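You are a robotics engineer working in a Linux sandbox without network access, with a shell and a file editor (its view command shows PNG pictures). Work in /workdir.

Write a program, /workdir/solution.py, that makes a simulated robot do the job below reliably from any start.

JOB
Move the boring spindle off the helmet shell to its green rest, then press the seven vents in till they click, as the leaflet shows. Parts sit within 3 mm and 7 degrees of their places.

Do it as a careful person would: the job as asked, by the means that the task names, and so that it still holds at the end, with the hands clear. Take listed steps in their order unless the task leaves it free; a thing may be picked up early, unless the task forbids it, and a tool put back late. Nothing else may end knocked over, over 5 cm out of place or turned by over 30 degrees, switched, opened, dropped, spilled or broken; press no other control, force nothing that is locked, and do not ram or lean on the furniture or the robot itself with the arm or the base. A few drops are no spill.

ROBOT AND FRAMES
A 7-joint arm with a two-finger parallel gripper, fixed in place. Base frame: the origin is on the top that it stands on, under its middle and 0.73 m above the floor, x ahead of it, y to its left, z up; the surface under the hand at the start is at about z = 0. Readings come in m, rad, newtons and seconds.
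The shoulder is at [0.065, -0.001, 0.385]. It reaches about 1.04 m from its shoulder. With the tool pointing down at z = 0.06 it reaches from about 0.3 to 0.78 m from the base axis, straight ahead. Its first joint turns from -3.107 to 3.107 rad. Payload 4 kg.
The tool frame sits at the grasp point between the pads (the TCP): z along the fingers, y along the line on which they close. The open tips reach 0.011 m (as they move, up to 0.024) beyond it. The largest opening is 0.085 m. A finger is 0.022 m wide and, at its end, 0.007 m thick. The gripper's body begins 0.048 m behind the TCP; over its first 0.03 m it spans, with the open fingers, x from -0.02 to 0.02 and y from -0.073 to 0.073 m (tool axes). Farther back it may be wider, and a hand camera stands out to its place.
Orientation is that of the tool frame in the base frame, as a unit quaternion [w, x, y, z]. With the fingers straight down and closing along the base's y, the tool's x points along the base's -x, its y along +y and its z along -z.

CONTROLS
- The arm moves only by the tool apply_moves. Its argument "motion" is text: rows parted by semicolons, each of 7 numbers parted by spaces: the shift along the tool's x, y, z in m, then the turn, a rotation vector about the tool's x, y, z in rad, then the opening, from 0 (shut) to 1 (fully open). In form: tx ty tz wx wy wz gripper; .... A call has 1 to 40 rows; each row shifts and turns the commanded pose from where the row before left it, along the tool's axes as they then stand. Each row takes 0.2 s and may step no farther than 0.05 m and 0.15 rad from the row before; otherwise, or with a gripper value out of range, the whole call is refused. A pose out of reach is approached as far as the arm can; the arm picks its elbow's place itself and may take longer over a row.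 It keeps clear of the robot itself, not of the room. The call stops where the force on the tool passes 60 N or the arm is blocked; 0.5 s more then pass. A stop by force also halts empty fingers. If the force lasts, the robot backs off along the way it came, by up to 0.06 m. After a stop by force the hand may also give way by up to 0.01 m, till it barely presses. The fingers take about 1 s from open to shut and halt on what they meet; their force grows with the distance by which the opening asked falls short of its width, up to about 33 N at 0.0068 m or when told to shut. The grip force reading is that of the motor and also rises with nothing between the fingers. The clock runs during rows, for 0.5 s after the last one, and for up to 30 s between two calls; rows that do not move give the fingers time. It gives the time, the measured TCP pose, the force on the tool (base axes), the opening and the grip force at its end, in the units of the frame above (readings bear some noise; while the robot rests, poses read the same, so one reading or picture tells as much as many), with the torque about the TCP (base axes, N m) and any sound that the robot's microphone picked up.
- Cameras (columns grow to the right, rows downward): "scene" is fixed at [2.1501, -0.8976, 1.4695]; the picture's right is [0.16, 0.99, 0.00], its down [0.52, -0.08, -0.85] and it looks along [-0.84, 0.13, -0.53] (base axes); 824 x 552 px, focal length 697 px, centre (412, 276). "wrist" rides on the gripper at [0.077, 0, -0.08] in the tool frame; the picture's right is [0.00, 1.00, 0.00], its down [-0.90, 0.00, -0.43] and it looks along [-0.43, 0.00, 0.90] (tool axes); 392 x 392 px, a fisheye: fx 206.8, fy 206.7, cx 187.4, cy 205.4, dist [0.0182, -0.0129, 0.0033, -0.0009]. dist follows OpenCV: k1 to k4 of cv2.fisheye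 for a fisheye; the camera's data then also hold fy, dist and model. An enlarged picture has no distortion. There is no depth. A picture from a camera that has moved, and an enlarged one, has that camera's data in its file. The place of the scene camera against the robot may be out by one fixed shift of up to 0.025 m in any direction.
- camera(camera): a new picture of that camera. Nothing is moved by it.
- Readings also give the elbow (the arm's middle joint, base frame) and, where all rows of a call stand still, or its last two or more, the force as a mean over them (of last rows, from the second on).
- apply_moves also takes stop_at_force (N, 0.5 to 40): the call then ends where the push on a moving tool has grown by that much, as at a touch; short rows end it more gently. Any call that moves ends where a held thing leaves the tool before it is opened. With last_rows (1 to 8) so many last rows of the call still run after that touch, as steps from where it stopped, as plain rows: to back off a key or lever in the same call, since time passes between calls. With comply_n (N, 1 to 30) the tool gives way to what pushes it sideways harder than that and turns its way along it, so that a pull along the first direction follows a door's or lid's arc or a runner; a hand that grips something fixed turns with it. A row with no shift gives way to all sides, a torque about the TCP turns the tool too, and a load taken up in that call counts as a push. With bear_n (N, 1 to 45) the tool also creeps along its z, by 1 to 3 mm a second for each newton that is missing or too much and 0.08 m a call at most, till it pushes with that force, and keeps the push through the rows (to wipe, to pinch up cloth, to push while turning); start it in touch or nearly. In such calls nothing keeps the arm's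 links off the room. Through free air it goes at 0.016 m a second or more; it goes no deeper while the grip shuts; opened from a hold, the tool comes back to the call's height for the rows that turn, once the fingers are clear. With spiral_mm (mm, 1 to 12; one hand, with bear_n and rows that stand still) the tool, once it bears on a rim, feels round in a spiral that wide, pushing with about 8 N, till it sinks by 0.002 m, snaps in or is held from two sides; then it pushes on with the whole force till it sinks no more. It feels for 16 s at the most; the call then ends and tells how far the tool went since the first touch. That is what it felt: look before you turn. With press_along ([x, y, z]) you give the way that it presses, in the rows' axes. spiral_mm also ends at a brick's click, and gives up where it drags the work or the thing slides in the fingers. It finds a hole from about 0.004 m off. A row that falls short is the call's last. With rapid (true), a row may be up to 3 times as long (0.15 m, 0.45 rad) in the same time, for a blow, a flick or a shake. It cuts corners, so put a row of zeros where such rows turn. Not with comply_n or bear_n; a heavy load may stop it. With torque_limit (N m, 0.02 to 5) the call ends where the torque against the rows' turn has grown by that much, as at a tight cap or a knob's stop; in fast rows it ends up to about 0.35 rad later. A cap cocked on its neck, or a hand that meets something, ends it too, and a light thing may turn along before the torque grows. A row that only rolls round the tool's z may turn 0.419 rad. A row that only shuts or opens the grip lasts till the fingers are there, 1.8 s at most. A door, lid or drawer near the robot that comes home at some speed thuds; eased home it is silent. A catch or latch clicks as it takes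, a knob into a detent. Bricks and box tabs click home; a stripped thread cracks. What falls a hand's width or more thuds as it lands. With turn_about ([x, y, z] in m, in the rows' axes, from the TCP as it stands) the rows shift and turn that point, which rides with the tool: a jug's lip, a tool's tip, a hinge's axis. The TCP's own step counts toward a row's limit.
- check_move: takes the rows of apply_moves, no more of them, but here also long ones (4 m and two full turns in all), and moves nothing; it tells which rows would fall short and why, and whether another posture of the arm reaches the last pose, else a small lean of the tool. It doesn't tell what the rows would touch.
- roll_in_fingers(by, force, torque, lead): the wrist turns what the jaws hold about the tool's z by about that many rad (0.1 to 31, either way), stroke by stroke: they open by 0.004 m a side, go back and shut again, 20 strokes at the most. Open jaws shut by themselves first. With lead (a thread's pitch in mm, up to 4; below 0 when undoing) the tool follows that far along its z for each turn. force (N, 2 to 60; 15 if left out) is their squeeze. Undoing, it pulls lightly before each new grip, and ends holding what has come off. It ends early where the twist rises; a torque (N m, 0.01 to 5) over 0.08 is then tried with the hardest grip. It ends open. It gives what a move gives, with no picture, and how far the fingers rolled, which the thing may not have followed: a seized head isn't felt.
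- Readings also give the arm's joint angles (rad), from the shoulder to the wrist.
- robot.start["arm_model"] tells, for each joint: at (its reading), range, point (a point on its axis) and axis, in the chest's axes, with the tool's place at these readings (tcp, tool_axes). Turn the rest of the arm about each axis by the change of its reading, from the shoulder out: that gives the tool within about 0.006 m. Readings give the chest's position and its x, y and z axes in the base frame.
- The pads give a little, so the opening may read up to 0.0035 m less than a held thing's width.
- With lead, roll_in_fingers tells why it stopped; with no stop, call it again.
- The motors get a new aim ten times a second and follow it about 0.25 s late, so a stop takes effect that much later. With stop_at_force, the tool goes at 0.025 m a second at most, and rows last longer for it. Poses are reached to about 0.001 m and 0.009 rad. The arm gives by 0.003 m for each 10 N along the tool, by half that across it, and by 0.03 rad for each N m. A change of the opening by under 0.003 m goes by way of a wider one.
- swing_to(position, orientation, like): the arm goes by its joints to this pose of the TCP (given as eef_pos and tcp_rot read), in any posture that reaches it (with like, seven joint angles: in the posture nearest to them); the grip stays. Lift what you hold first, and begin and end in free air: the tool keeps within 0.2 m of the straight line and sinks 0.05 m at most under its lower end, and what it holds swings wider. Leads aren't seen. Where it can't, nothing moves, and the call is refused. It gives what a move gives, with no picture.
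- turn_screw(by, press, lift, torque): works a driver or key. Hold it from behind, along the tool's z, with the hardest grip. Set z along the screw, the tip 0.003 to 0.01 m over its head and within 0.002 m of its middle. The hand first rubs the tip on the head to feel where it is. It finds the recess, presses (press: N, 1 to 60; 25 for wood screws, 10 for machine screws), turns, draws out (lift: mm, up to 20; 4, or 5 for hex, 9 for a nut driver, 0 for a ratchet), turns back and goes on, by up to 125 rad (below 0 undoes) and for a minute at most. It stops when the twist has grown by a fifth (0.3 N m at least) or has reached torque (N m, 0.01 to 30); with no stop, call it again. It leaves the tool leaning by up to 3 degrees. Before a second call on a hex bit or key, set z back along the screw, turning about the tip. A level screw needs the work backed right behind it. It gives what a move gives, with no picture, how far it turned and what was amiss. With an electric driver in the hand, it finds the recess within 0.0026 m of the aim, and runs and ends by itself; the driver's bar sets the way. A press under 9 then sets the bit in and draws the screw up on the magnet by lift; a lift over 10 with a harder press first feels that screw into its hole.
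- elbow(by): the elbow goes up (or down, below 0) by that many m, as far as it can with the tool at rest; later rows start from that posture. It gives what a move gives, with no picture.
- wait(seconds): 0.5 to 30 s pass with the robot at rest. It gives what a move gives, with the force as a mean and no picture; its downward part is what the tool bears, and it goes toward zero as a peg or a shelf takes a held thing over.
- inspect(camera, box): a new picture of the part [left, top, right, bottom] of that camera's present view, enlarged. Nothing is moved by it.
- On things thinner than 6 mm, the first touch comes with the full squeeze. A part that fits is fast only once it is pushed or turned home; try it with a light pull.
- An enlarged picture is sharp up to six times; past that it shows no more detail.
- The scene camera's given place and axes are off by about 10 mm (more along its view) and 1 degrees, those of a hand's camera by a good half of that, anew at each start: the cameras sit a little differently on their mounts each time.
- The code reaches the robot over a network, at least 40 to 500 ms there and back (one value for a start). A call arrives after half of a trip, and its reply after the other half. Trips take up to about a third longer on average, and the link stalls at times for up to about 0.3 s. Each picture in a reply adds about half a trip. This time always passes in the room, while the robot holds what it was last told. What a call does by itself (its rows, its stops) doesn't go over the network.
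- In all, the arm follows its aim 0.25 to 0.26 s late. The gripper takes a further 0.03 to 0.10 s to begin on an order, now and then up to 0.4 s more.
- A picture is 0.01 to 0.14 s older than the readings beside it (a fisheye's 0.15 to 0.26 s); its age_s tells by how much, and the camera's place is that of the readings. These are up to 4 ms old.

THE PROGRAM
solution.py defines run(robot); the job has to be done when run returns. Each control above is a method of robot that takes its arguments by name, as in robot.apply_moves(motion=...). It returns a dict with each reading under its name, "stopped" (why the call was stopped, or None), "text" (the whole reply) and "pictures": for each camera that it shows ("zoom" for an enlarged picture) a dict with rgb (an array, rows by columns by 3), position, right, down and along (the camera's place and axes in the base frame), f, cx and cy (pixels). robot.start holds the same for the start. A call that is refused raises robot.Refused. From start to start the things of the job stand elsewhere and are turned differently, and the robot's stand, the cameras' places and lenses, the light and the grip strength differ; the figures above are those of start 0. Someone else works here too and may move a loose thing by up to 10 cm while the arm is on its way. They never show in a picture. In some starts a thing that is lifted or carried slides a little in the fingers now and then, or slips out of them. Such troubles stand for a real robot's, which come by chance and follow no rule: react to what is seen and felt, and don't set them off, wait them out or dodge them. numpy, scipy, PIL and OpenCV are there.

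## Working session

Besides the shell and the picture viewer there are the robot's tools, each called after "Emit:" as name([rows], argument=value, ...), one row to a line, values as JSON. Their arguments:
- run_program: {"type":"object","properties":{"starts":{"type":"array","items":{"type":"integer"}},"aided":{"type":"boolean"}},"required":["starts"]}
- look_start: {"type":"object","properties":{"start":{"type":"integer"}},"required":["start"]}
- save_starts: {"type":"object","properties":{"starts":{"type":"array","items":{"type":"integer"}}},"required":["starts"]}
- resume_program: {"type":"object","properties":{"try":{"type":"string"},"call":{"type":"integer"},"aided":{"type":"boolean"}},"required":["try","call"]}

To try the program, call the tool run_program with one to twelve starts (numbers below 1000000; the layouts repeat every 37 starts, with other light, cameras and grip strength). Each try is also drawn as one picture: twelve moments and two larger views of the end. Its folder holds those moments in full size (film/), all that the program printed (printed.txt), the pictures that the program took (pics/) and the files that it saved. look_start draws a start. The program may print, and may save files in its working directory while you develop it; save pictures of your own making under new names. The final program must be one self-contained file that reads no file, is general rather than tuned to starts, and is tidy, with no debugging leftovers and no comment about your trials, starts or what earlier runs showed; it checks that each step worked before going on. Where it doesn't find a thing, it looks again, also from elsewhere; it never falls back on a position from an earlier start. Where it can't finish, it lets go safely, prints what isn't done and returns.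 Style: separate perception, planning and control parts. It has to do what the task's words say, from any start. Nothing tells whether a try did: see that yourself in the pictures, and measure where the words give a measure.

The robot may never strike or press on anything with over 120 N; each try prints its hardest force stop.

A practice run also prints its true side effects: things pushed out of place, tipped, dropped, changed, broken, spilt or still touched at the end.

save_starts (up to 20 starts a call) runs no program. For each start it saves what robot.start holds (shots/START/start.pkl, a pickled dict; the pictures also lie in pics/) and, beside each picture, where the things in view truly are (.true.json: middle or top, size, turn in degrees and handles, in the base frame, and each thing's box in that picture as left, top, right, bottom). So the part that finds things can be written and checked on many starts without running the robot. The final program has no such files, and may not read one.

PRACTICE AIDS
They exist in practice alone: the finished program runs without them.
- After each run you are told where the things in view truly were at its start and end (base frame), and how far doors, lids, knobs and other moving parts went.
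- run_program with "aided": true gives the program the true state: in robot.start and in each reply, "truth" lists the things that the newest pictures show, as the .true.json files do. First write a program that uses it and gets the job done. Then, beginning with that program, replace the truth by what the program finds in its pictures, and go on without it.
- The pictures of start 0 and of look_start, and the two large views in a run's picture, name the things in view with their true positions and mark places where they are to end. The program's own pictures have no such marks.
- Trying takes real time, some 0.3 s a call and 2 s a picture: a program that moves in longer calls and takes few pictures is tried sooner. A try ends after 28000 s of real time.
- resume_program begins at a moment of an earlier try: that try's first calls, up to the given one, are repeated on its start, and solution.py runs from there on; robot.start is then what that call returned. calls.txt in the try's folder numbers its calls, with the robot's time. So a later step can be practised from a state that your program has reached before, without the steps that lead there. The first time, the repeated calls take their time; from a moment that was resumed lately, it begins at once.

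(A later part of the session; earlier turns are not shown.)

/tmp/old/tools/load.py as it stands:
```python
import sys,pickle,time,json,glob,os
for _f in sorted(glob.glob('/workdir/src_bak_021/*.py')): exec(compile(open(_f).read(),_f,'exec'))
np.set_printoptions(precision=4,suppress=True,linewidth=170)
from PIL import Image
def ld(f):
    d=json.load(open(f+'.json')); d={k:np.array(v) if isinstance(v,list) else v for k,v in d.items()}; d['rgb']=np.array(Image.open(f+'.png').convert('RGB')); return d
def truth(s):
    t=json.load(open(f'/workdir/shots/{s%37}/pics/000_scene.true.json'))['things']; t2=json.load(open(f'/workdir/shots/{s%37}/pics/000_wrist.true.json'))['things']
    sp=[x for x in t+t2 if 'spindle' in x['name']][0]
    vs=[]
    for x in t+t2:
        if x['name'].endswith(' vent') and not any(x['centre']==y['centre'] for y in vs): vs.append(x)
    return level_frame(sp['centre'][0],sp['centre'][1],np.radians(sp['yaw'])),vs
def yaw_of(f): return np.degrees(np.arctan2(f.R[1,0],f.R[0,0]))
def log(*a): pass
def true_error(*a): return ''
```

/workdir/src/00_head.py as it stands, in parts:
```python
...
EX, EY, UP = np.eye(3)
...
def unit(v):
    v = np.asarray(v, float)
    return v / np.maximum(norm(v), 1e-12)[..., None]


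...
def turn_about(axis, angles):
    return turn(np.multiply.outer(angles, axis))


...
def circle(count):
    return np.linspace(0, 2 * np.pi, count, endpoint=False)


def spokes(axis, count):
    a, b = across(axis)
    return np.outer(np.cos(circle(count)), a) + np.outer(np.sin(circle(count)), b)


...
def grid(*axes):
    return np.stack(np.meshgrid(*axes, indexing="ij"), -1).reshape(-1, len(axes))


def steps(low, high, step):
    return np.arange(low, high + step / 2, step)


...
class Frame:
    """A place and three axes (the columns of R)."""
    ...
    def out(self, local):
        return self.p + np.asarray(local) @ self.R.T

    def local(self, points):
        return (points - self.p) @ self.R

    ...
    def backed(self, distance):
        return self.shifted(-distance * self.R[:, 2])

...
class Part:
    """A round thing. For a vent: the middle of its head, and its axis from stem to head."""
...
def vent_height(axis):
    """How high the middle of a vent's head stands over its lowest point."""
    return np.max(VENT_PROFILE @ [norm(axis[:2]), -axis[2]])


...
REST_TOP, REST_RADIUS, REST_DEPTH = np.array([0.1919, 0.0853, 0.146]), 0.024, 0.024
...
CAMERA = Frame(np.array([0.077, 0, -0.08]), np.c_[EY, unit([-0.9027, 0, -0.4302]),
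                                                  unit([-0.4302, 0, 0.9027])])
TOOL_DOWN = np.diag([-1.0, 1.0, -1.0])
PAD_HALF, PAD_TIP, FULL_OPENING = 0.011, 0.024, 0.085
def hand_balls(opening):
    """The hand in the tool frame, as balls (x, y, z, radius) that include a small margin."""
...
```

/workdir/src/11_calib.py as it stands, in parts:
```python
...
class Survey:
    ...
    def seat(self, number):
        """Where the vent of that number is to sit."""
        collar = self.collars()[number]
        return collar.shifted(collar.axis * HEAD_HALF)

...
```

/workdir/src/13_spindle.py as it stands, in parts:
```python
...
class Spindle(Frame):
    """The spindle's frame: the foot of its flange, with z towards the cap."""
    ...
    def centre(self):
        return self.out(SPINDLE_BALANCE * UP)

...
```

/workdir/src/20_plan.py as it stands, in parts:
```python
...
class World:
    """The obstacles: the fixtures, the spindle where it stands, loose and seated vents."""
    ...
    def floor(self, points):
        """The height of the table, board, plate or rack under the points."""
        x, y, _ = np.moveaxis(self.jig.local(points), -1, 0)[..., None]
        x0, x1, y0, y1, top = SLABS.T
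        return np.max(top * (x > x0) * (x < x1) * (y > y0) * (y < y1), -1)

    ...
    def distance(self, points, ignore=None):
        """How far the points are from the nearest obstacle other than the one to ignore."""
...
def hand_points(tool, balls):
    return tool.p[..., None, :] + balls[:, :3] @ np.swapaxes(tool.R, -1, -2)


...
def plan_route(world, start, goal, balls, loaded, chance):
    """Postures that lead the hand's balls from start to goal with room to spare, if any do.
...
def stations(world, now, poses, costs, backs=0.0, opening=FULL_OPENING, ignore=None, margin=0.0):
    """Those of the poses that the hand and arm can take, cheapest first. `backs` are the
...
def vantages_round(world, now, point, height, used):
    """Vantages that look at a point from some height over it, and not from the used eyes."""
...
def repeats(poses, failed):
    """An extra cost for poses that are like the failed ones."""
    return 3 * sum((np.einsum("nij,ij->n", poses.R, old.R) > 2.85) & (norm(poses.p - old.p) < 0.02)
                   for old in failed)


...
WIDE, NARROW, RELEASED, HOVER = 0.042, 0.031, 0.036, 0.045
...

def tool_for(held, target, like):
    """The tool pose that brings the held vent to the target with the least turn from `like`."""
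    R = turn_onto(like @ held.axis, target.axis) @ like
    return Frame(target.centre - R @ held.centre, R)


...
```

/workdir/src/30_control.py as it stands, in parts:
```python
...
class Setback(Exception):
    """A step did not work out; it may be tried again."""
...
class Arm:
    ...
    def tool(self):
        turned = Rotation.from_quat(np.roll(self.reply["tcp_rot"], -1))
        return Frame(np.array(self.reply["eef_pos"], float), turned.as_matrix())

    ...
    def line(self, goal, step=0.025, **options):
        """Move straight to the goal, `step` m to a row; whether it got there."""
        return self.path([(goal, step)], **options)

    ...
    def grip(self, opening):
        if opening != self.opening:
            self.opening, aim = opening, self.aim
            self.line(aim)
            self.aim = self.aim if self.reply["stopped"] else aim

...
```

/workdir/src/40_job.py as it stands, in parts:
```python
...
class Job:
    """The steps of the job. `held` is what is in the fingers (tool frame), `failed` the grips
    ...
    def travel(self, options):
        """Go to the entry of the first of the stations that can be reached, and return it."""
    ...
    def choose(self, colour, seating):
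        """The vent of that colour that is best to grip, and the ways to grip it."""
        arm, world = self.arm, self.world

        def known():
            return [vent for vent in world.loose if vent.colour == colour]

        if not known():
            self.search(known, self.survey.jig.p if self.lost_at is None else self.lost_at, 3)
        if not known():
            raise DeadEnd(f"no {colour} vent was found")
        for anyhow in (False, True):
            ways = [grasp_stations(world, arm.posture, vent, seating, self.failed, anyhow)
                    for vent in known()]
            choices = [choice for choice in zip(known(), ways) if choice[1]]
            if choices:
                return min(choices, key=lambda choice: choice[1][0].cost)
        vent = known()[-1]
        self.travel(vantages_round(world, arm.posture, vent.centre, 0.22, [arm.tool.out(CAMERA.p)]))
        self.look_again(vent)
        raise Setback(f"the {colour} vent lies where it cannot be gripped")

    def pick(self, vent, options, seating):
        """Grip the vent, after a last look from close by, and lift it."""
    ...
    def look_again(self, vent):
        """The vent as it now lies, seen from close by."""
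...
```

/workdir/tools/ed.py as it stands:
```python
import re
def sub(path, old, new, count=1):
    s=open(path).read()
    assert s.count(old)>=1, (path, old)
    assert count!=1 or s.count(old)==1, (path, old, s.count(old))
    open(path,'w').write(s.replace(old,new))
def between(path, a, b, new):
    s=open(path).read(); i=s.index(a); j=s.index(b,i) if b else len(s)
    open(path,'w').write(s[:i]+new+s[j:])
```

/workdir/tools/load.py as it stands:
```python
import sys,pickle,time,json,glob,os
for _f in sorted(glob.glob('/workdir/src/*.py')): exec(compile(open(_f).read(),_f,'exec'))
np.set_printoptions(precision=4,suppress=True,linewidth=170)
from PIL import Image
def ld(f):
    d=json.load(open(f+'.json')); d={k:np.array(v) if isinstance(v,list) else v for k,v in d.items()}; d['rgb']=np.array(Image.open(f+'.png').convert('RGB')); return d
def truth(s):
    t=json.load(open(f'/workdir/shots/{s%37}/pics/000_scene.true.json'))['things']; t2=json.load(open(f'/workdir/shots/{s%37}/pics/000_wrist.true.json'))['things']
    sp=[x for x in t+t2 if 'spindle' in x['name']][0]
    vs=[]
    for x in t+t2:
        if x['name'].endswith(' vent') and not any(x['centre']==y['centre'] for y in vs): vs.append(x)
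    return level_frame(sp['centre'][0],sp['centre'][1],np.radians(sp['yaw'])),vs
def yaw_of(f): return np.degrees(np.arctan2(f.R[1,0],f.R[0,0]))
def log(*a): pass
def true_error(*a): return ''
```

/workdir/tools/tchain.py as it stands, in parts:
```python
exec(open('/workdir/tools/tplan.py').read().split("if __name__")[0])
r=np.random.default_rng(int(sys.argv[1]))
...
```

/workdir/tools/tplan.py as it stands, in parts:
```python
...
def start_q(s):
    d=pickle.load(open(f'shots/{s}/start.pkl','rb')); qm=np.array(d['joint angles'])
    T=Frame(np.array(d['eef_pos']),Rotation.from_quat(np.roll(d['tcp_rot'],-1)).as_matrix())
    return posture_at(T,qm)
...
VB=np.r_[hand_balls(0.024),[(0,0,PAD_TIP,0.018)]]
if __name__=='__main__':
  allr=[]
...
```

```bash
cd /workdir; cat > /tmp/nudge.py <<'EOF'
exec(open('/workdir/tools/tplan.py').read().split("if __name__")[0])
def nudge_stations(world, now, vent, failed=()):
    """Strokes of the shut fingers through the vent's place that push it to more open ground."""
    ways = spokes(UP, 16)
    track = vent.centre + ways[:, None] * steps(0.01, 0.04, 0.01)[:, None]
    unblocked = world.distance(track, vent).min(1) > world.distance(vent.centre, vent) - 0.003
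    ways = ways[unblocked]
    way, yaw, lean, roll = grid(np.arange(len(ways)), circle(24), steps(0, 1.25, 0.25), circle(8)).T
    ways = ways[way.astype(int)]
    R = turn_about(UP, yaw) @ turn_about(EY, lean) @ TOOL_DOWN @ turn_about(UP, roll)
    tips = vent.centre + 0.02 * ways + 0.002 * UP
    costs = lean - 60 * world.distance(tips + 0.02 * ways + 0.12 * UP, vent)
    poses = Frame(tips - PAD_TIP * R[..., 2], R)
    return stations(world, now, poses, costs + repeats(poses, failed), -0.045 * ways + 0.004*UP, 0, vent)
for s in (1,2,5):
  J,V=truth(s); w=World(J); w.spindle=Spindle(J.out(REST_TOP),J.R)
  for x,y in [(0.116,0.074),(0.132,0.074),(0.148,0.074),(0.164,0.074),(0.132,0.058),(0.132,0.042),(0.212,0.106),(0.244,0.122),(0.228,0.106)]:
    p=J.out([x,y,0]); p[2]=w.floor(p)+vent_height(UP); v=Part(p,UP,'red'); w.loose=[v]; t=time.time()
    r=nudge_stations(w,None,v)
    print(s,x,y,len(r),round(time.time()-t,1),[(round(a.cost,1),(unit(a.pose.p-a.entry.p)@J.R)[:2].round(1),(a.pose.R[:,2]@J.R).round(1)) for a in r[:2]],flush=True)
EOF
time OMP_NUM_THREADS=1 timeout 560 python /tmp/nudge.py
```

```text
1 0.116 0.074 0 1.5 []
1 0.132 0.074 0 1.1 []
1 0.148 0.074 0 1.7 []
1 0.164 0.074 0 2.5 []
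1 0.132 0.058 0 4.2 []
1 0.132 0.042 0 4.2 []
1 0.212 0.106 1 5.4 [(np.float64(1.5), array([ 0.9, -0.4]), array([ 0.6, -0.6, -0.5]))]
1 0.244 0.122 4 2.7 [(np.float64(-1.9), array([1., 0.]), array([ 0.5, -0.5, -0.7])), (np.float64(-1.7), array([1., 0.]), array([ 0.5, -0.5, -0.7]))]
1 0.228 0.106 6 2.6 [(np.float64(-0.3), array([ 0.9, -0.4]), array([ 0.6, -0.6, -0.5])), (np.float64(0.9), array([0., 1.]), array([-0.4,  0.7, -0.5]))]
2 0.116 0.074 0 1.7 []
2 0.132 0.074 0 1.6 []
2 0.148 0.074 0 2.5 []
2 0.164 0.074 0 3.1 []
2 0.132 0.058 0 2.7 []
2 0.132 0.042 0 2.7 []
2 0.212 0.106 1 2.4 [(np.float64(2.6), array([ 0.9, -0.4]), array([ 0.6, -0.6, -0.5]))]
2 0.244 0.122 0 2.2 []
2 0.228 0.106 5 4.2 [(np.float64(0.0), array([0., 1.]), array([-0.4,  0.7, -0.5])), (np.float64(0.4), array([0., 1.]), array([-0.4,  0.7, -0.5]))]
5 0.116 0.074 0 1.4 []
5 0.132 0.074 0 1.1 []
5 0.148 0.074 0 1.3 []
5 0.164 0.074 0 1.5 []
5 0.132 0.058 0 1.6 []
5 0.132 0.042 0 2.5 []
5 0.212 0.106 1 3.1 [(np.float64(1.3), array([ 0.9, -0.4]), array([ 0.6, -0.6, -0.5]))]
5 0.244 0.122 14 1.9 [(np.float64(-2.0), array([0.4, 0.9]), array([-0.3,  0.6, -0.7])), (np.float64(-2.0), array([1., 0.]), array([ 0.5, -0.5, -0.7]))]
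5 0.228 0.106 15 2.7 [(np.float64(-0.9), array([0., 1.]), array([-0.5,  0.5, -0.7])), (np.float64(-0.8), array([0.4, 0.9]), array([-0.5,  0.5, -0.7]))]
real	1m7.420s
user	0m57.297s
sys	0m10.038s
```

```bash
cd /workdir; cat > /tmp/nudge2.py <<'EOF'
exec(open('/workdir/tools/tplan.py').read().split("if __name__")[0])
from scipy.optimize import minimize
J,V=truth(2); w=World(J); w.spindle=Spindle(J.out(REST_TOP),J.R)
for opening in (0,0.031):
  balls=hand_balls(opening)
  for x,y in [(0.116,0.074),(0.132,0.074),(0.148,0.074),(0.164,0.074),(0.132,0.058),(0.132,0.042),(0.212,0.106)]:
    p=J.out([x,y,0.036])
    yaw,lean,roll=grid(circle(36),steps(0,1.3,0.1),circle(24)).T
    R=turn_about(UP,yaw)@turn_about(EY,lean)@TOOL_DOWN@turn_about(UP,roll)
    poses=Frame(p-PAD_TIP*R[...,2],R); body=balls[balls[:,3]>0.02]
    g=w.distance(hand_points(poses,body))-body[:,3]
    o=np.argsort(-g.min(1))[:3]
    print(opening,x,y,[(round(g[k].min()*1000,1),body[g[k].argmin()].round(3).tolist(),(R[k][:,2]@J.R).round(1).tolist()) for k in o[:2]],(g.min(1)>0.002).sum())
EOF
time OMP_NUM_THREADS=1 timeout 560 python /tmp/nudge2.py | sed 's/np.float64//g'
```

```text
0 0.116 0.074 [((10.4), [0.0, -0.017, -0.027, 0.023], [-0.0, -0.6, -0.8]), ((10.4), [0.0, 0.017, -0.027, 0.023], [-0.0, -0.6, -0.8])] 76
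0 0.132 0.074 [((12.0), [0.0, 0.045, -0.055, 0.027], [0.1, -0.6, -0.8]), ((11.3), [0.08, 0.0, -0.096, 0.036], [0.1, -0.6, -0.8])] 56
0 0.148 0.074 [((13.6), [0.0, 0.045, -0.055, 0.027], [0.2, -0.7, -0.7]), ((12.8), [0.0, -0.017, -0.027, 0.023], [0.4, -0.6, -0.7])] 43
0 0.164 0.074 [((13.2), [0.0, -0.017, -0.027, 0.023], [0.4, -0.7, -0.6]), ((11.3), [0.0, 0.045, -0.055, 0.027], [0.4, -0.6, -0.7])] 52
0 0.132 0.058 [((5.0), [0.0, -0.017, -0.027, 0.023], [0.1, -0.7, -0.7]), ((3.5), [0.0, 0.045, -0.055, 0.027], [-0.7, 0.6, -0.5])] 16
0 0.132 0.042 [((7.8), [0.0, 0.045, -0.055, 0.027], [-0.6, 0.5, -0.5]), ((7.3), [0.0, 0.017, -0.027, 0.023], [-0.5, 0.6, -0.6])] 48
0 0.212 0.106 [((26.2), [0.08, 0.0, -0.096, 0.036], [-0.5, -0.5, -0.7]), ((26.2), [0.08, 0.0, -0.096, 0.036], [-0.5, -0.5, -0.7])] 779
0.031 0.116 0.074 [((7.8), [0.0, 0.032, -0.027, 0.023], [-0.0, -0.6, -0.8]), ((7.8), [0.0, -0.032, -0.027, 0.023], [-0.0, -0.6, -0.8])] 51
0.031 0.132 0.074 [((11.1), [0.0, -0.032, -0.027, 0.023], [0.1, -0.6, -0.8]), ((11.1), [0.0, 0.032, -0.027, 0.023], [0.1, -0.6, -0.8])] 39
0.031 0.148 0.074 [((11.8), [0.0, -0.032, -0.027, 0.023], [0.3, -0.6, -0.8]), ((9.9), [0.0, 0.045, -0.055, 0.027], [0.2, -0.6, -0.8])] 31
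0.031 0.164 0.074 [((8.4), [0.0, 0.032, -0.027, 0.023], [0.2, -0.7, -0.7]), ((8.3), [0.0, -0.032, -0.027, 0.023], [0.4, -0.6, -0.7])] 37
0.031 0.132 0.058 [((3.1), [0.0, 0.032, -0.027, 0.023], [-0.5, 0.5, -0.7]), ((2.7), [0.08, 0.0, -0.096, 0.036], [-0.5, 0.5, -0.7])] 3
0.031 0.132 0.042 [((6.0), [0.0, 0.032, -0.027, 0.023], [-0.5, 0.5, -0.7]), ((5.7), [0.08, 0.0, -0.096, 0.036], [-0.5, 0.5, -0.7])] 18
0.031 0.212 0.106 [((26.9), [0.0, 0.032, -0.027, 0.023], [-0.7, -0.2, -0.7]), ((26.9), [0.0, 0.032, -0.027, 0.023], [-0.6, -0.4, -0.7])] 726
real	0m5.298s
user	0m4.117s
sys	0m1.174s
```

```bash
cd /workdir; cat > /tmp/nudge.py <<'EOF'
exec(open('/workdir/tools/tplan.py').read().split("if __name__")[0])
def nudge_stations(world, now, vent, failed=()):
    """Strokes of the shut fingers up to the vent's place that push it to more open ground."""
    yaw, lean, roll = grid(circle(36), steps(0, 1.2, 0.1), circle(24)).T
    R = turn_about(UP, yaw) @ turn_about(EY, lean) @ TOOL_DOWN @ turn_about(UP, roll)
    tip = vent.centre * [1, 1, 0] + (world.floor(vent.centre) + 0.014) * UP
    body = hand_balls(0)[hand_balls(0)[:, 3] > 0.02]
    room = (world.distance(hand_points(Frame(tip - PAD_TIP * R[..., 2], R), body)) - body[:, 3]).min(1)
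    R = R[np.argsort(-room)[:300]]
    ways = spokes(UP, 16)
    ways = ways[world.distance(tip + 0.015 * ways, vent) > 0.007]
    R, ways = np.repeat(R, len(ways), 0), np.tile(ways, (len(R), 1))
    poses = Frame(tip - PAD_TIP * R[..., 2], R)
    costs = -60 * world.distance(tip + 0.03 * ways + 0.12 * UP, vent) + repeats(poses, failed)
    return stations(world, now, poses, costs, 0.008 * UP - 0.028 * ways, 0, vent)
for s in (1,2,5,14):
  J,V=truth(s); w=World(J); w.spindle=Spindle(J.out(REST_TOP),J.R)
  for x,y in [(0.116,0.074),(0.132,0.074),(0.148,0.074),(0.164,0.074),(0.132,0.058),(0.14,0.042),(0.212,0.106),(0.244,0.122),(0.228,0.106)]:
    p=J.out([x,y,0]); p[2]=w.floor(p)+vent_height(UP); v=Part(p,UP,'red'); w.loose=[v]; t=time.time()
    r=nudge_stations(w,None,v)
    print(s,x,y,len(r),round(time.time()-t,1),[(round(a.cost,1),(unit(a.pose.p-a.entry.p)@J.R)[:2].round(1),(a.pose.R[:,2]@J.R).round(1)) for a in r[:2]],flush=True)
EOF
time OMP_NUM_THREADS=1 timeout 560 python /tmp/nudge.py | sed 's/np.float64//g; s/array//g'
```

```text
1 0.116 0.074 0 0.6 []
1 0.132 0.074 40 1.2 [((-2.1), ([-0.7,  0.7]), ([ 0.3, -0.7, -0.7])), ((-1.7), ([-0., -1.]), ([ 0.1, -0.5, -0.8]))]
1 0.148 0.074 40 1.2 [((-1.3), ([-0.9,  0.4]), ([-0.4,  0.6, -0.6])), ((-1.2), ([-0.9,  0.4]), ([-0.3,  0.7, -0.6]))]
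1 0.164 0.074 40 1.5 [((-0.5), ([-0., -1.]), ([ 0.4, -0.6, -0.7])), ((-0.4), ([ 0.4, -0.9]), ([ 0.4, -0.6, -0.7]))]
1 0.132 0.058 9 1.3 [((-1.1), ([-0.4,  0.9]), ([-0.4,  0.6, -0.7])), ((-0.9), ([-0.7,  0.7]), ([-0.4,  0.6, -0.7]))]
1 0.14 0.042 40 0.8 [((-1.7), ([-0.7,  0.7]), ([-0.6,  0.6, -0.5])), ((-1.7), ([-0.7,  0.7]), ([-0.4,  0.6, -0.7]))]
1 0.212 0.106 6 0.7 [((-0.2), ([ 0.9, -0.4]), ([ 0.6, -0.6, -0.6])), ((0.1), ([ 0.7, -0.7]), ([ 0.6, -0.6, -0.6]))]
1 0.244 0.122 0 0.7 []
1 0.228 0.106 0 1.0 []
2 0.116 0.074 0 0.5 []
2 0.132 0.074 40 1.1 [((-1.7), ([ 0., -1.]), ([ 0.2, -0.5, -0.8])), ((-1.6), ([-0.7,  0.7]), ([ 0.4, -0.6, -0.7]))]
2 0.148 0.074 40 1.5 [((-1.5), ([-0.9,  0.4]), ([-0.4,  0.7, -0.6])), ((-1.3), ([-0.7,  0.7]), ([-0.4,  0.7, -0.6]))]
2 0.164 0.074 40 1.1 [((-0.2), ([-0.7,  0.7]), ([-0.4,  0.7, -0.6])), ((-0.1), ([-0.7,  0.7]), ([-0.1,  0.8, -0.6]))]
2 0.132 0.058 12 1.1 [((-1.2), ([-0.4,  0.9]), ([-0.5,  0.5, -0.7])), ((-1.1), ([-0.4,  0.9]), ([-0.5,  0.5, -0.7]))]
2 0.14 0.042 40 1.3 [((-1.9), ([-0.7,  0.7]), ([-0.6,  0.5, -0.5])), ((-1.8), ([-0.4,  0.9]), ([-0.6,  0.5, -0.5]))]
2 0.212 0.106 0 0.8 []
2 0.244 0.122 0 0.7 []
2 0.228 0.106 0 1.0 []
5 0.116 0.074 0 0.5 []
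5 0.132 0.074 40 0.9 [((-2.1), ([-0.7,  0.7]), ([ 0.3, -0.7, -0.7])), ((-1.7), ([-0., -1.]), ([ 0.1, -0.5, -0.8]))]
5 0.148 0.074 40 1.2 [((-1.3), ([-0.9,  0.4]), ([-0.4,  0.6, -0.6])), ((-1.2), ([-0.9,  0.4]), ([-0.3,  0.7, -0.6]))]
5 0.164 0.074 40 1.8 [((-0.5), ([-0., -1.]), ([ 0.4, -0.6, -0.7])), ((-0.4), ([ 0.4, -0.9]), ([ 0.4, -0.6, -0.7]))]
5 0.132 0.058 9 1.9 [((-1.1), ([-0.4,  0.9]), ([-0.4,  0.6, -0.7])), ((-0.9), ([-0.7,  0.7]), ([-0.4,  0.6, -0.7]))]
5 0.14 0.042 40 2.4 [((-1.7), ([-0.7,  0.7]), ([-0.4,  0.6, -0.7])), ((-1.6), ([-0.7,  0.7]), ([-0.5,  0.5, -0.7]))]
5 0.212 0.106 8 2.2 [((-0.2), ([ 0.9, -0.4]), ([ 0.6, -0.6, -0.6])), ((0.1), ([ 0.7, -0.7]), ([ 0.6, -0.6, -0.6]))]
5 0.244 0.122 33 1.9 [((-2.9), ([0., 1.]), ([-0.4,  0.6, -0.6])), ((-2.8), ([0.4, 0.9]), ([-0.4,  0.6, -0.6]))]
5 0.228 0.106 22 2.1 [((-1.7), ([0.4, 0.9]), ([-0.5,  0.5, -0.7])), ((-1.6), ([0.4, 0.9]), ([-0.5,  0.5, -0.7]))]
14 0.116 0.074 0 1.0 []
14 0.132 0.074 40 1.8 [((-1.7), ([-0., -1.]), ([ 0.2, -0.5, -0.8])), ((-1.7), ([-0.7,  0.7]), ([ 0.2, -0.7, -0.7]))]
14 0.148 0.074 40 1.2 [((-1.1), ([-0.7, -0.7]), ([ 0.4, -0.6, -0.7])), ((-1.0), ([-0., -1.]), ([ 0.3, -0.6, -0.8]))]
14 0.164 0.074 40 1.1 [((0.1), ([-0., -1.]), ([ 0.4, -0.5, -0.8])), ((0.2), ([ 0.4, -0.9]), ([ 0.4, -0.5, -0.8]))]
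14 0.132 0.058 1 1.0 [((-0.8), ([-0., -1.]), ([ 0.1, -0.6, -0.8]))]
14 0.14 0.042 11 1.0 [((0.0), ([-0.4,  0.9]), ([-0.2,  0.7, -0.7])), ((0.1), ([-0.4,  0.9]), ([-0.2,  0.6, -0.8]))]
14 0.212 0.106 40 1.0 [((-1.4), ([-0.4,  0.9]), ([-0.6, -0.4, -0.7])), ((-1.4), ([-0.4,  0.9]), ([-0.5, -0.5, -0.7]))]
14 0.244 0.122 40 1.3 [((-3.6), ([0.7, 0.7]), ([-0.6, -0.2, -0.8])), ((-3.6), ([0.7, 0.7]), ([-0.6, -0.1, -0.8]))]
14 0.228 0.106 40 2.8 [((-2.4), ([ 0.9, -0.4]), ([-0.5, -0.5, -0.7])), ((-2.4), ([ 0.9, -0.4]), ([-0.5, -0.5, -0.7]))]
real	0m46.528s
user	0m41.989s
sys	0m4.515s
```

```bash
cd /workdir; python - <<'EOF'
exec(open('tools/ed.py').read())
sub('src/20_plan.py','''def tool_for(held, target, like):''','''def nudge_stations(world, now, vent, failed):
    """Strokes of the shut fingers up to the vent's place that push it to more open ground."""
    tip = np.r_[vent.centre[:2], world.floor(vent.centre) + 0.014]
    yaw, lean, roll = grid(circle(36), steps(0.1, 1.2, 0.1), circle(24)).T
    R = turn_about(UP, yaw) @ turn_about(EY, lean) @ TOOL_DOWN @ turn_about(UP, roll)
    fitting = stations(world, now, Frame(tip - PAD_TIP * R[..., 2], R), lean, 0.0, 0.0, vent)
    ways = spokes(UP, 16)
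    ways = ways[world.distance(tip + 0.015 * ways, vent) > 0.007]
    R = np.repeat(R[[station.index for station in fitting]], len(ways), 0)
    poses, ways = Frame(tip - PAD_TIP * R[..., 2], R), np.tile(ways, (len(fitting), 1))
    costs = repeats(poses, failed) - 60 * world.distance(tip + 0.03 * ways + 0.12 * UP, vent)
    return stations(world, now, poses, costs, 0.008 * UP - 0.028 * ways, 0.0, vent)


def tool_for(held, target, like):''')
sub('src/40_job.py','''        vent = known()[-1]
        self.travel(vantages_round(world, arm.posture, vent.centre, 0.22, [arm.tool.out(CAMERA.p)]))
        self.look_again(vent)
        raise Setback(f"the {colour} vent lies where it cannot be gripped")
''','''        self.nudge(known()[-1])
        raise Setback(f"the {colour} vent lies where it cannot be gripped")

    def nudge(self, vent):
        """Push a vent towards a better place if the fingers get at it, and look at it anew."""
        arm, world = self.arm, self.world
        options = nudge_stations(world, arm.posture, vent, self.failed)
        if options:
            arm.grip(0)
            station = self.travel(options)
            log("nudge", station.cost, world.jig.local(vent.centre), (station.pose.p - station.entry.p) @ world.jig.R, station.pose.R[:, 2] @ world.jig.R)  #dbg
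            self.failed.append(station.pose)
            arm.line(station.pose, 0.004, stop_at_force=5)
            arm.line(arm.aim.backed(0.04), 0.01, stop_at_force=8)
        self.travel(vantages_round(world, arm.posture, vent.centre, 0.27, [arm.tool.out(CAMERA.p)]))
        arm.grip(WIDE)
        self.look_again(vent)
''')
EOF
cat > /tmp/nudge.py <<'EOF'
exec(open('/workdir/tools/tplan.py').read().split("if __name__")[0])
for s in (1,2,5):
  J,V=truth(s); w=World(J); w.spindle=Spindle(J.out(REST_TOP),J.R)
  for x,y in [(0.12,0.074),(0.132,0.074),(0.148,0.074),(0.164,0.074),(0.132,0.058),(0.14,0.042),(0.212,0.106),(0.244,0.122),(0.228,0.106)]:
    p=J.out([x,y,0]); p[2]=w.floor(p)+vent_height(UP); v=Part(p,UP,'red'); w.loose=[v]; t=time.time()
    q=vantages_round(w,start_q(s),p,0.27,[])[0].posture
    r=nudge_stations(w,q,v,[]); t=time.time()-t
    ro=[len(plan_route(w,q,a.posture,np.r_[hand_balls(0),[(0,0,PAD_TIP,0.018)]],False,rng)) for a in r[:2]]
    print(s,x,y,len(r),round(t,1),ro,[(round(a.cost,1),(unit(a.pose.p-a.entry.p)@J.R)[:2].round(1),(a.pose.R[:,2]@J.R).round(1)) for a in r[:2]],flush=True)
EOF
time OMP_NUM_THREADS=1 timeout 560 python /tmp/nudge.py | sed 's/np.float64//g; s/array//g'
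```

```text
1 0.12 0.074 0 2.1 [] []
1 0.132 0.074 40 2.2 [3, 4] [((-0.9), ([-0., -1.]), ([ 0.2, -0.6, -0.8])), ((-0.9), ([-0.7,  0.7]), ([ 0.3, -0.7, -0.7]))]
1 0.148 0.074 40 2.2 [4, 3] [((-1.0), ([-0.9,  0.4]), ([-0.4,  0.6, -0.6])), ((-0.8), ([-0.7,  0.7]), ([-0.4,  0.6, -0.6]))]
1 0.164 0.074 40 2.8 [3, 4] [((0.1), ([-0., -1.]), ([ 0.4, -0.6, -0.7])), ((0.2), ([ 0.4, -0.9]), ([ 0.4, -0.6, -0.7]))]
1 0.132 0.058 9 2.2 [5, 6] [((-0.8), ([-0.4,  0.9]), ([-0.4,  0.6, -0.7])), ((-0.6), ([-0.7,  0.7]), ([-0.4,  0.6, -0.7]))]
1 0.14 0.042 40 2.1 [3, 3] [((-1.3), ([-0.7,  0.7]), ([-0.5,  0.5, -0.7])), ((-1.3), ([-0.7,  0.7]), ([-0.5,  0.5, -0.8]))]
1 0.212 0.106 40 2.1 [3, 3] [((0.2), ([ 0.9, -0.4]), ([ 0.6, -0.6, -0.6])), ((0.3), ([ 0.9, -0.4]), ([ 0.6, -0.6, -0.6]))]
1 0.244 0.122 40 2.4 [2, 5] [((-2.0), ([ 0.9, -0.4]), ([ 0.5, -0.5, -0.7])), ((-2.0), ([0.4, 0.9]), ([-0.3,  0.7, -0.6]))]
1 0.228 0.106 40 2.2 [4, 4] [((-0.9), ([ 0.9, -0.4]), ([ 0.6, -0.6, -0.6])), ((-0.9), ([ 0.9, -0.4]), ([ 0.6, -0.6, -0.6]))]
2 0.12 0.074 0 3.1 [] []
2 0.132 0.074 40 4.9 [4, 4] [((-0.9), ([ 0., -1.]), ([ 0.2, -0.5, -0.8])), ((-0.6), ([-0.7,  0.7]), ([ 0.4, -0.6, -0.7]))]
2 0.148 0.074 40 2.5 [3, 4] [((-1.2), ([-0.9,  0.4]), ([-0.4,  0.7, -0.6])), ((-1.0), ([-0.7,  0.7]), ([-0.4,  0.7, -0.6]))]
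2 0.164 0.074 40 2.5 [5, 4] [((0.3), ([-0.7,  0.7]), ([-0.4,  0.7, -0.6])), ((0.6), ([-0.4,  0.9]), ([-0.4,  0.7, -0.6]))]
2 0.132 0.058 12 2.5 [4, 4] [((-0.8), ([-0.4,  0.9]), ([-0.5,  0.5, -0.7])), ((-0.7), ([-0.7,  0.7]), ([-0.5,  0.5, -0.7]))]
2 0.14 0.042 40 4.8 [4, 3] [((-1.3), ([-0.7,  0.7]), ([-0.5,  0.5, -0.7])), ((-1.3), ([-0.7,  0.7]), ([-0.5,  0.5, -0.7]))]
2 0.212 0.106 40 3.8 [3, 3] [((0.3), ([ 0.9, -0.4]), ([ 0.6, -0.5, -0.6])), ((0.5), ([ 0.9, -0.4]), ([ 0.6, -0.5, -0.6]))]
2 0.244 0.122 40 2.2 [3, 3] [((-1.6), ([0.4, 0.9]), ([-0.4,  0.6, -0.7])), ((-1.5), ([0.4, 0.9]), ([-0.4,  0.6, -0.7]))]
2 0.228 0.106 40 2.5 [2, 3] [((-0.5), ([0., 1.]), ([-0.4,  0.6, -0.7])), ((-0.4), ([0.4, 0.9]), ([-0.4,  0.7, -0.6]))]
5 0.12 0.074 0 3.0 [] []
5 0.132 0.074 40 3.9 [3, 3] [((-1.1), ([-0., -1.]), ([ 0.2, -0.6, -0.8])), ((-1.1), ([-0.4, -0.9]), ([ 0.2, -0.6, -0.8]))]
5 0.148 0.074 40 3.1 [4, 3] [((-1.0), ([-0.9,  0.4]), ([-0.4,  0.6, -0.6])), ((-0.8), ([-0.7,  0.7]), ([-0.4,  0.6, -0.6]))]
5 0.164 0.074 40 2.6 [5, 3] [((0.0), ([-0., -1.]), ([ 0.4, -0.6, -0.7])), ((0.1), ([ 0.4, -0.9]), ([ 0.4, -0.6, -0.7]))]
5 0.132 0.058 9 2.8 [4, 5] [((-0.8), ([-0.4,  0.9]), ([-0.4,  0.6, -0.7])), ((-0.6), ([-0.7,  0.7]), ([-0.4,  0.6, -0.7]))]
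5 0.14 0.042 40 3.6 [3, 3] [((-1.3), ([-0.7,  0.7]), ([-0.5,  0.5, -0.7])), ((-1.3), ([-0.7,  0.7]), ([-0.5,  0.5, -0.8]))]
5 0.212 0.106 40 3.5 [3, 4] [((0.1), ([ 0.9, -0.4]), ([ 0.6, -0.6, -0.6])), ((0.3), ([ 0.9, -0.4]), ([ 0.6, -0.6, -0.6]))]
5 0.244 0.122 40 3.0 [2, 3] [((-2.6), ([0., 1.]), ([-0.4,  0.4, -0.8])), ((-2.6), ([0.4, 0.9]), ([-0.4,  0.6, -0.7]))]
5 0.228 0.106 40 2.7 [3, 3] [((-1.4), ([0.4, 0.9]), ([-0.5,  0.5, -0.7])), ((-1.3), ([0.4, 0.9]), ([-0.5,  0.5, -0.7]))]
real	1m23.831s
user	1m9.463s
sys	0m13.985s
```

```bash
cd /workdir; cat > /tmp/probe.py <<'EOF'

plain_fit = Job.fit_vent
PLANTED = []
def planted_fit(self, number, seating):
    places = {0: (0.148, 0.072), 1: (0.135, 0.066), 2: (0.228, 0.108), 3: (0.158, 0.07)}
    if number in places and number not in PLANTED:
        arm, world = self.arm, self.world
        if not self.held:
            self.pick(*self.choose(self.survey.seat(number).colour, seating), seating)
        yaw, lean, roll = grid(circle(36), steps(0.1, 1.2, 0.1), circle(24)).T
        R = turn_about(UP, yaw) @ turn_about(EY, lean) @ TOOL_DOWN @ turn_about(UP, roll)
        for z in (0.04, 0.046, 0.055, 0.065):
            at = world.jig.out([*places[number], z])
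            opts = stations(world, arm.posture, Frame(at - R @ self.held.centre, R), lean, -0.05 * R[..., 2], RELEASED)
            if opts: break
        station = self.travel(opts)
        arm.line(station.pose, 0.005, stop_at_force=5)
        arm.grip(RELEASED); self.held = None; self.lost_at = at * [1, 1, 0]
        arm.line(station.entry, 0.01); arm.grip(WIDE)
        log("SETBACK planted", z, station.pose.R[:, 2] @ world.jig.R)
        PLANTED.append(number)
        colour = self.survey.seat(number).colour
        world.loose = [v for v in world.loose if v.colour != colour] if number in (0, 2) else world.loose
        return False
    return plain_fit(self, number, seating)
Job.fit_vent = planted_fit
EOF
python tools/build.py /tmp/probe.py
```

```text
2376 lines
```

Emit:
run_program(starts=[87,91], aided=true)

```text
start 87: the program ran to its end; ended at 712 s after 305 calls; force stops 0; side effects: none; picture: runs/027_start87/film.png
truly, at the start (base frame, m): boring spindle middle [0.413, 0.277, 0.242], turned 0.0 degrees; red vent middle [0.416, 0.099, 0.011], turned 120.0 degrees; blue vent middle [0.705, 0.386, 0.021], turned 165.0 degrees; yellow vent middle [0.121, 0.256, 0.021], turned 108.0 degrees; yellow vent middle [0.767, 0.217, 0.021], turned -37.0 degrees; blue vent middle [0.223, 0.354, 0.021], turned -170.0 degrees; red vent middle [0.674, 0.181, 0.022], turned -18.0 degrees; white vent middle [0.457, 0.122, 0.021], turned 2.0 degrees; shell vent leaflet middle [0.09, 0.545, 0.133], turned 0.0 degrees
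truly, at the end (base frame, m): boring spindle middle [0.605, 0.362, 0.206], turned 0.0 degrees; red vent middle [0.416, 0.099, 0.011], turned 120.0 degrees; blue vent middle [0.705, 0.386, 0.021], turned 165.0 degrees; yellow vent middle [0.121, 0.256, 0.021], turned 108.0 degrees; yellow vent middle [0.767, 0.217, 0.021], turned -37.0 degrees; blue vent middle [0.223, 0.354, 0.021], turned -170.0 degrees; red vent middle [0.674, 0.181, 0.022], turned -18.0 degrees; white vent middle [0.533, 0.359, 0.033], turned 167.0 degrees; shell vent leaflet middle [0.09, 0.545, 0.133], turned 0.0 degrees; helmet shell jig middle [0.447, 0.278, 0.095], turned 0.0 degrees
calibrated [0.4133 0.2769 0.    ] 0.05616455477766912
SETBACK planted 0.04 [ 0.2818 -0.4893 -0.8253]
SETBACK the white vent lies where it cannot be gripped
SETBACK the white vent lies where it cannot be gripped
SETBACK the white vent lies where it cannot be gripped
SETBACK the vent has been moved
SETBACK the vent has been moved
Stopped, as no white vent was found. Not done: white vent, yellow vent, yellow vent, blue vent, blue vent, red vent, red vent.

start 91: the program ran to its end; ended at 978 s after 552 calls; force stops 0; side effects: none; picture: runs/027_start91/film.png
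truly, at the start (base frame, m): boring spindle middle [0.453, 0.01, 0.242], turned -45.0 degrees; red vent middle [0.232, 0.25, 0.021], turned 90.0 degrees; blue vent middle [0.723, -0.203, 0.021], turned 161.0 degrees; yellow vent middle [0.532, 0.193, 0.011], turned -77.0 degrees; yellow vent middle [0.762, -0.145, 0.021], turned -97.0 degrees; blue vent middle [0.243, 0.188, 0.021], turned -168.0 degrees; red vent middle [0.707, -0.119, 0.021], turned -4.0 degrees; white vent middle [0.281, 0.283, 0.021], turned -178.0 degrees
truly, at the end (base frame, m): boring spindle middle [0.649, -0.065, 0.206], turned -45.0 degrees; red vent middle [0.467, -0.046, 0.169], turned -143.0 degrees; blue vent middle [0.491, 0.048, 0.168], turned 108.0 degrees; yellow vent middle [0.39, 0.027, 0.169], turned -57.0 degrees; yellow vent middle [0.436, 0.07, 0.168], turned 23.0 degrees; blue vent middle [0.416, -0.025, 0.169], turned 109.0 degrees; red vent middle [0.513, -0.007, 0.169], turned -67.0 degrees; white vent middle [0.453, 0.01, 0.183], turned 60.0 degrees; helmet shell jig middle [0.478, -0.014, 0.095], turned -45.0 degrees; shell vent kit board middle [0.462, -0.005, 0.011], turned -45.0 degrees
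calibrated [0.4522 0.0105 0.    ] -44.99119318172818
SETBACK planted 0.046 [ 0.2722 -0.5839 -0.7648]
put down [ 0.5335 -0.1556  0.0359] [-0.7339 -0.278   0.6198]
put down [ 0.4982 -0.1556  0.0365] [0. 0. 1.]
SETBACK planted 0.046 [-0.4492  0.6417 -0.6216]
SETBACK planted 0.04 [-0.5072  0.5073 -0.6967]
put down [ 0.5512 -0.1733  0.033 ] [-0.707  -0.7072 -0.    ]
put down [ 0.5512 -0.1379  0.0366] [-0. -0.  1.]
SETBACK planted 0.046 [ 0.4555 -0.4556 -0.7648]
SETBACK the blue vent lies where it cannot be gripped
SETBACK the blue vent lies where it cannot be gripped
put down [ 0.5335 -0.191   0.0367] [0. 0. 1.]
Done: the spindle is on its rest and the seven vents have clicked in.
```

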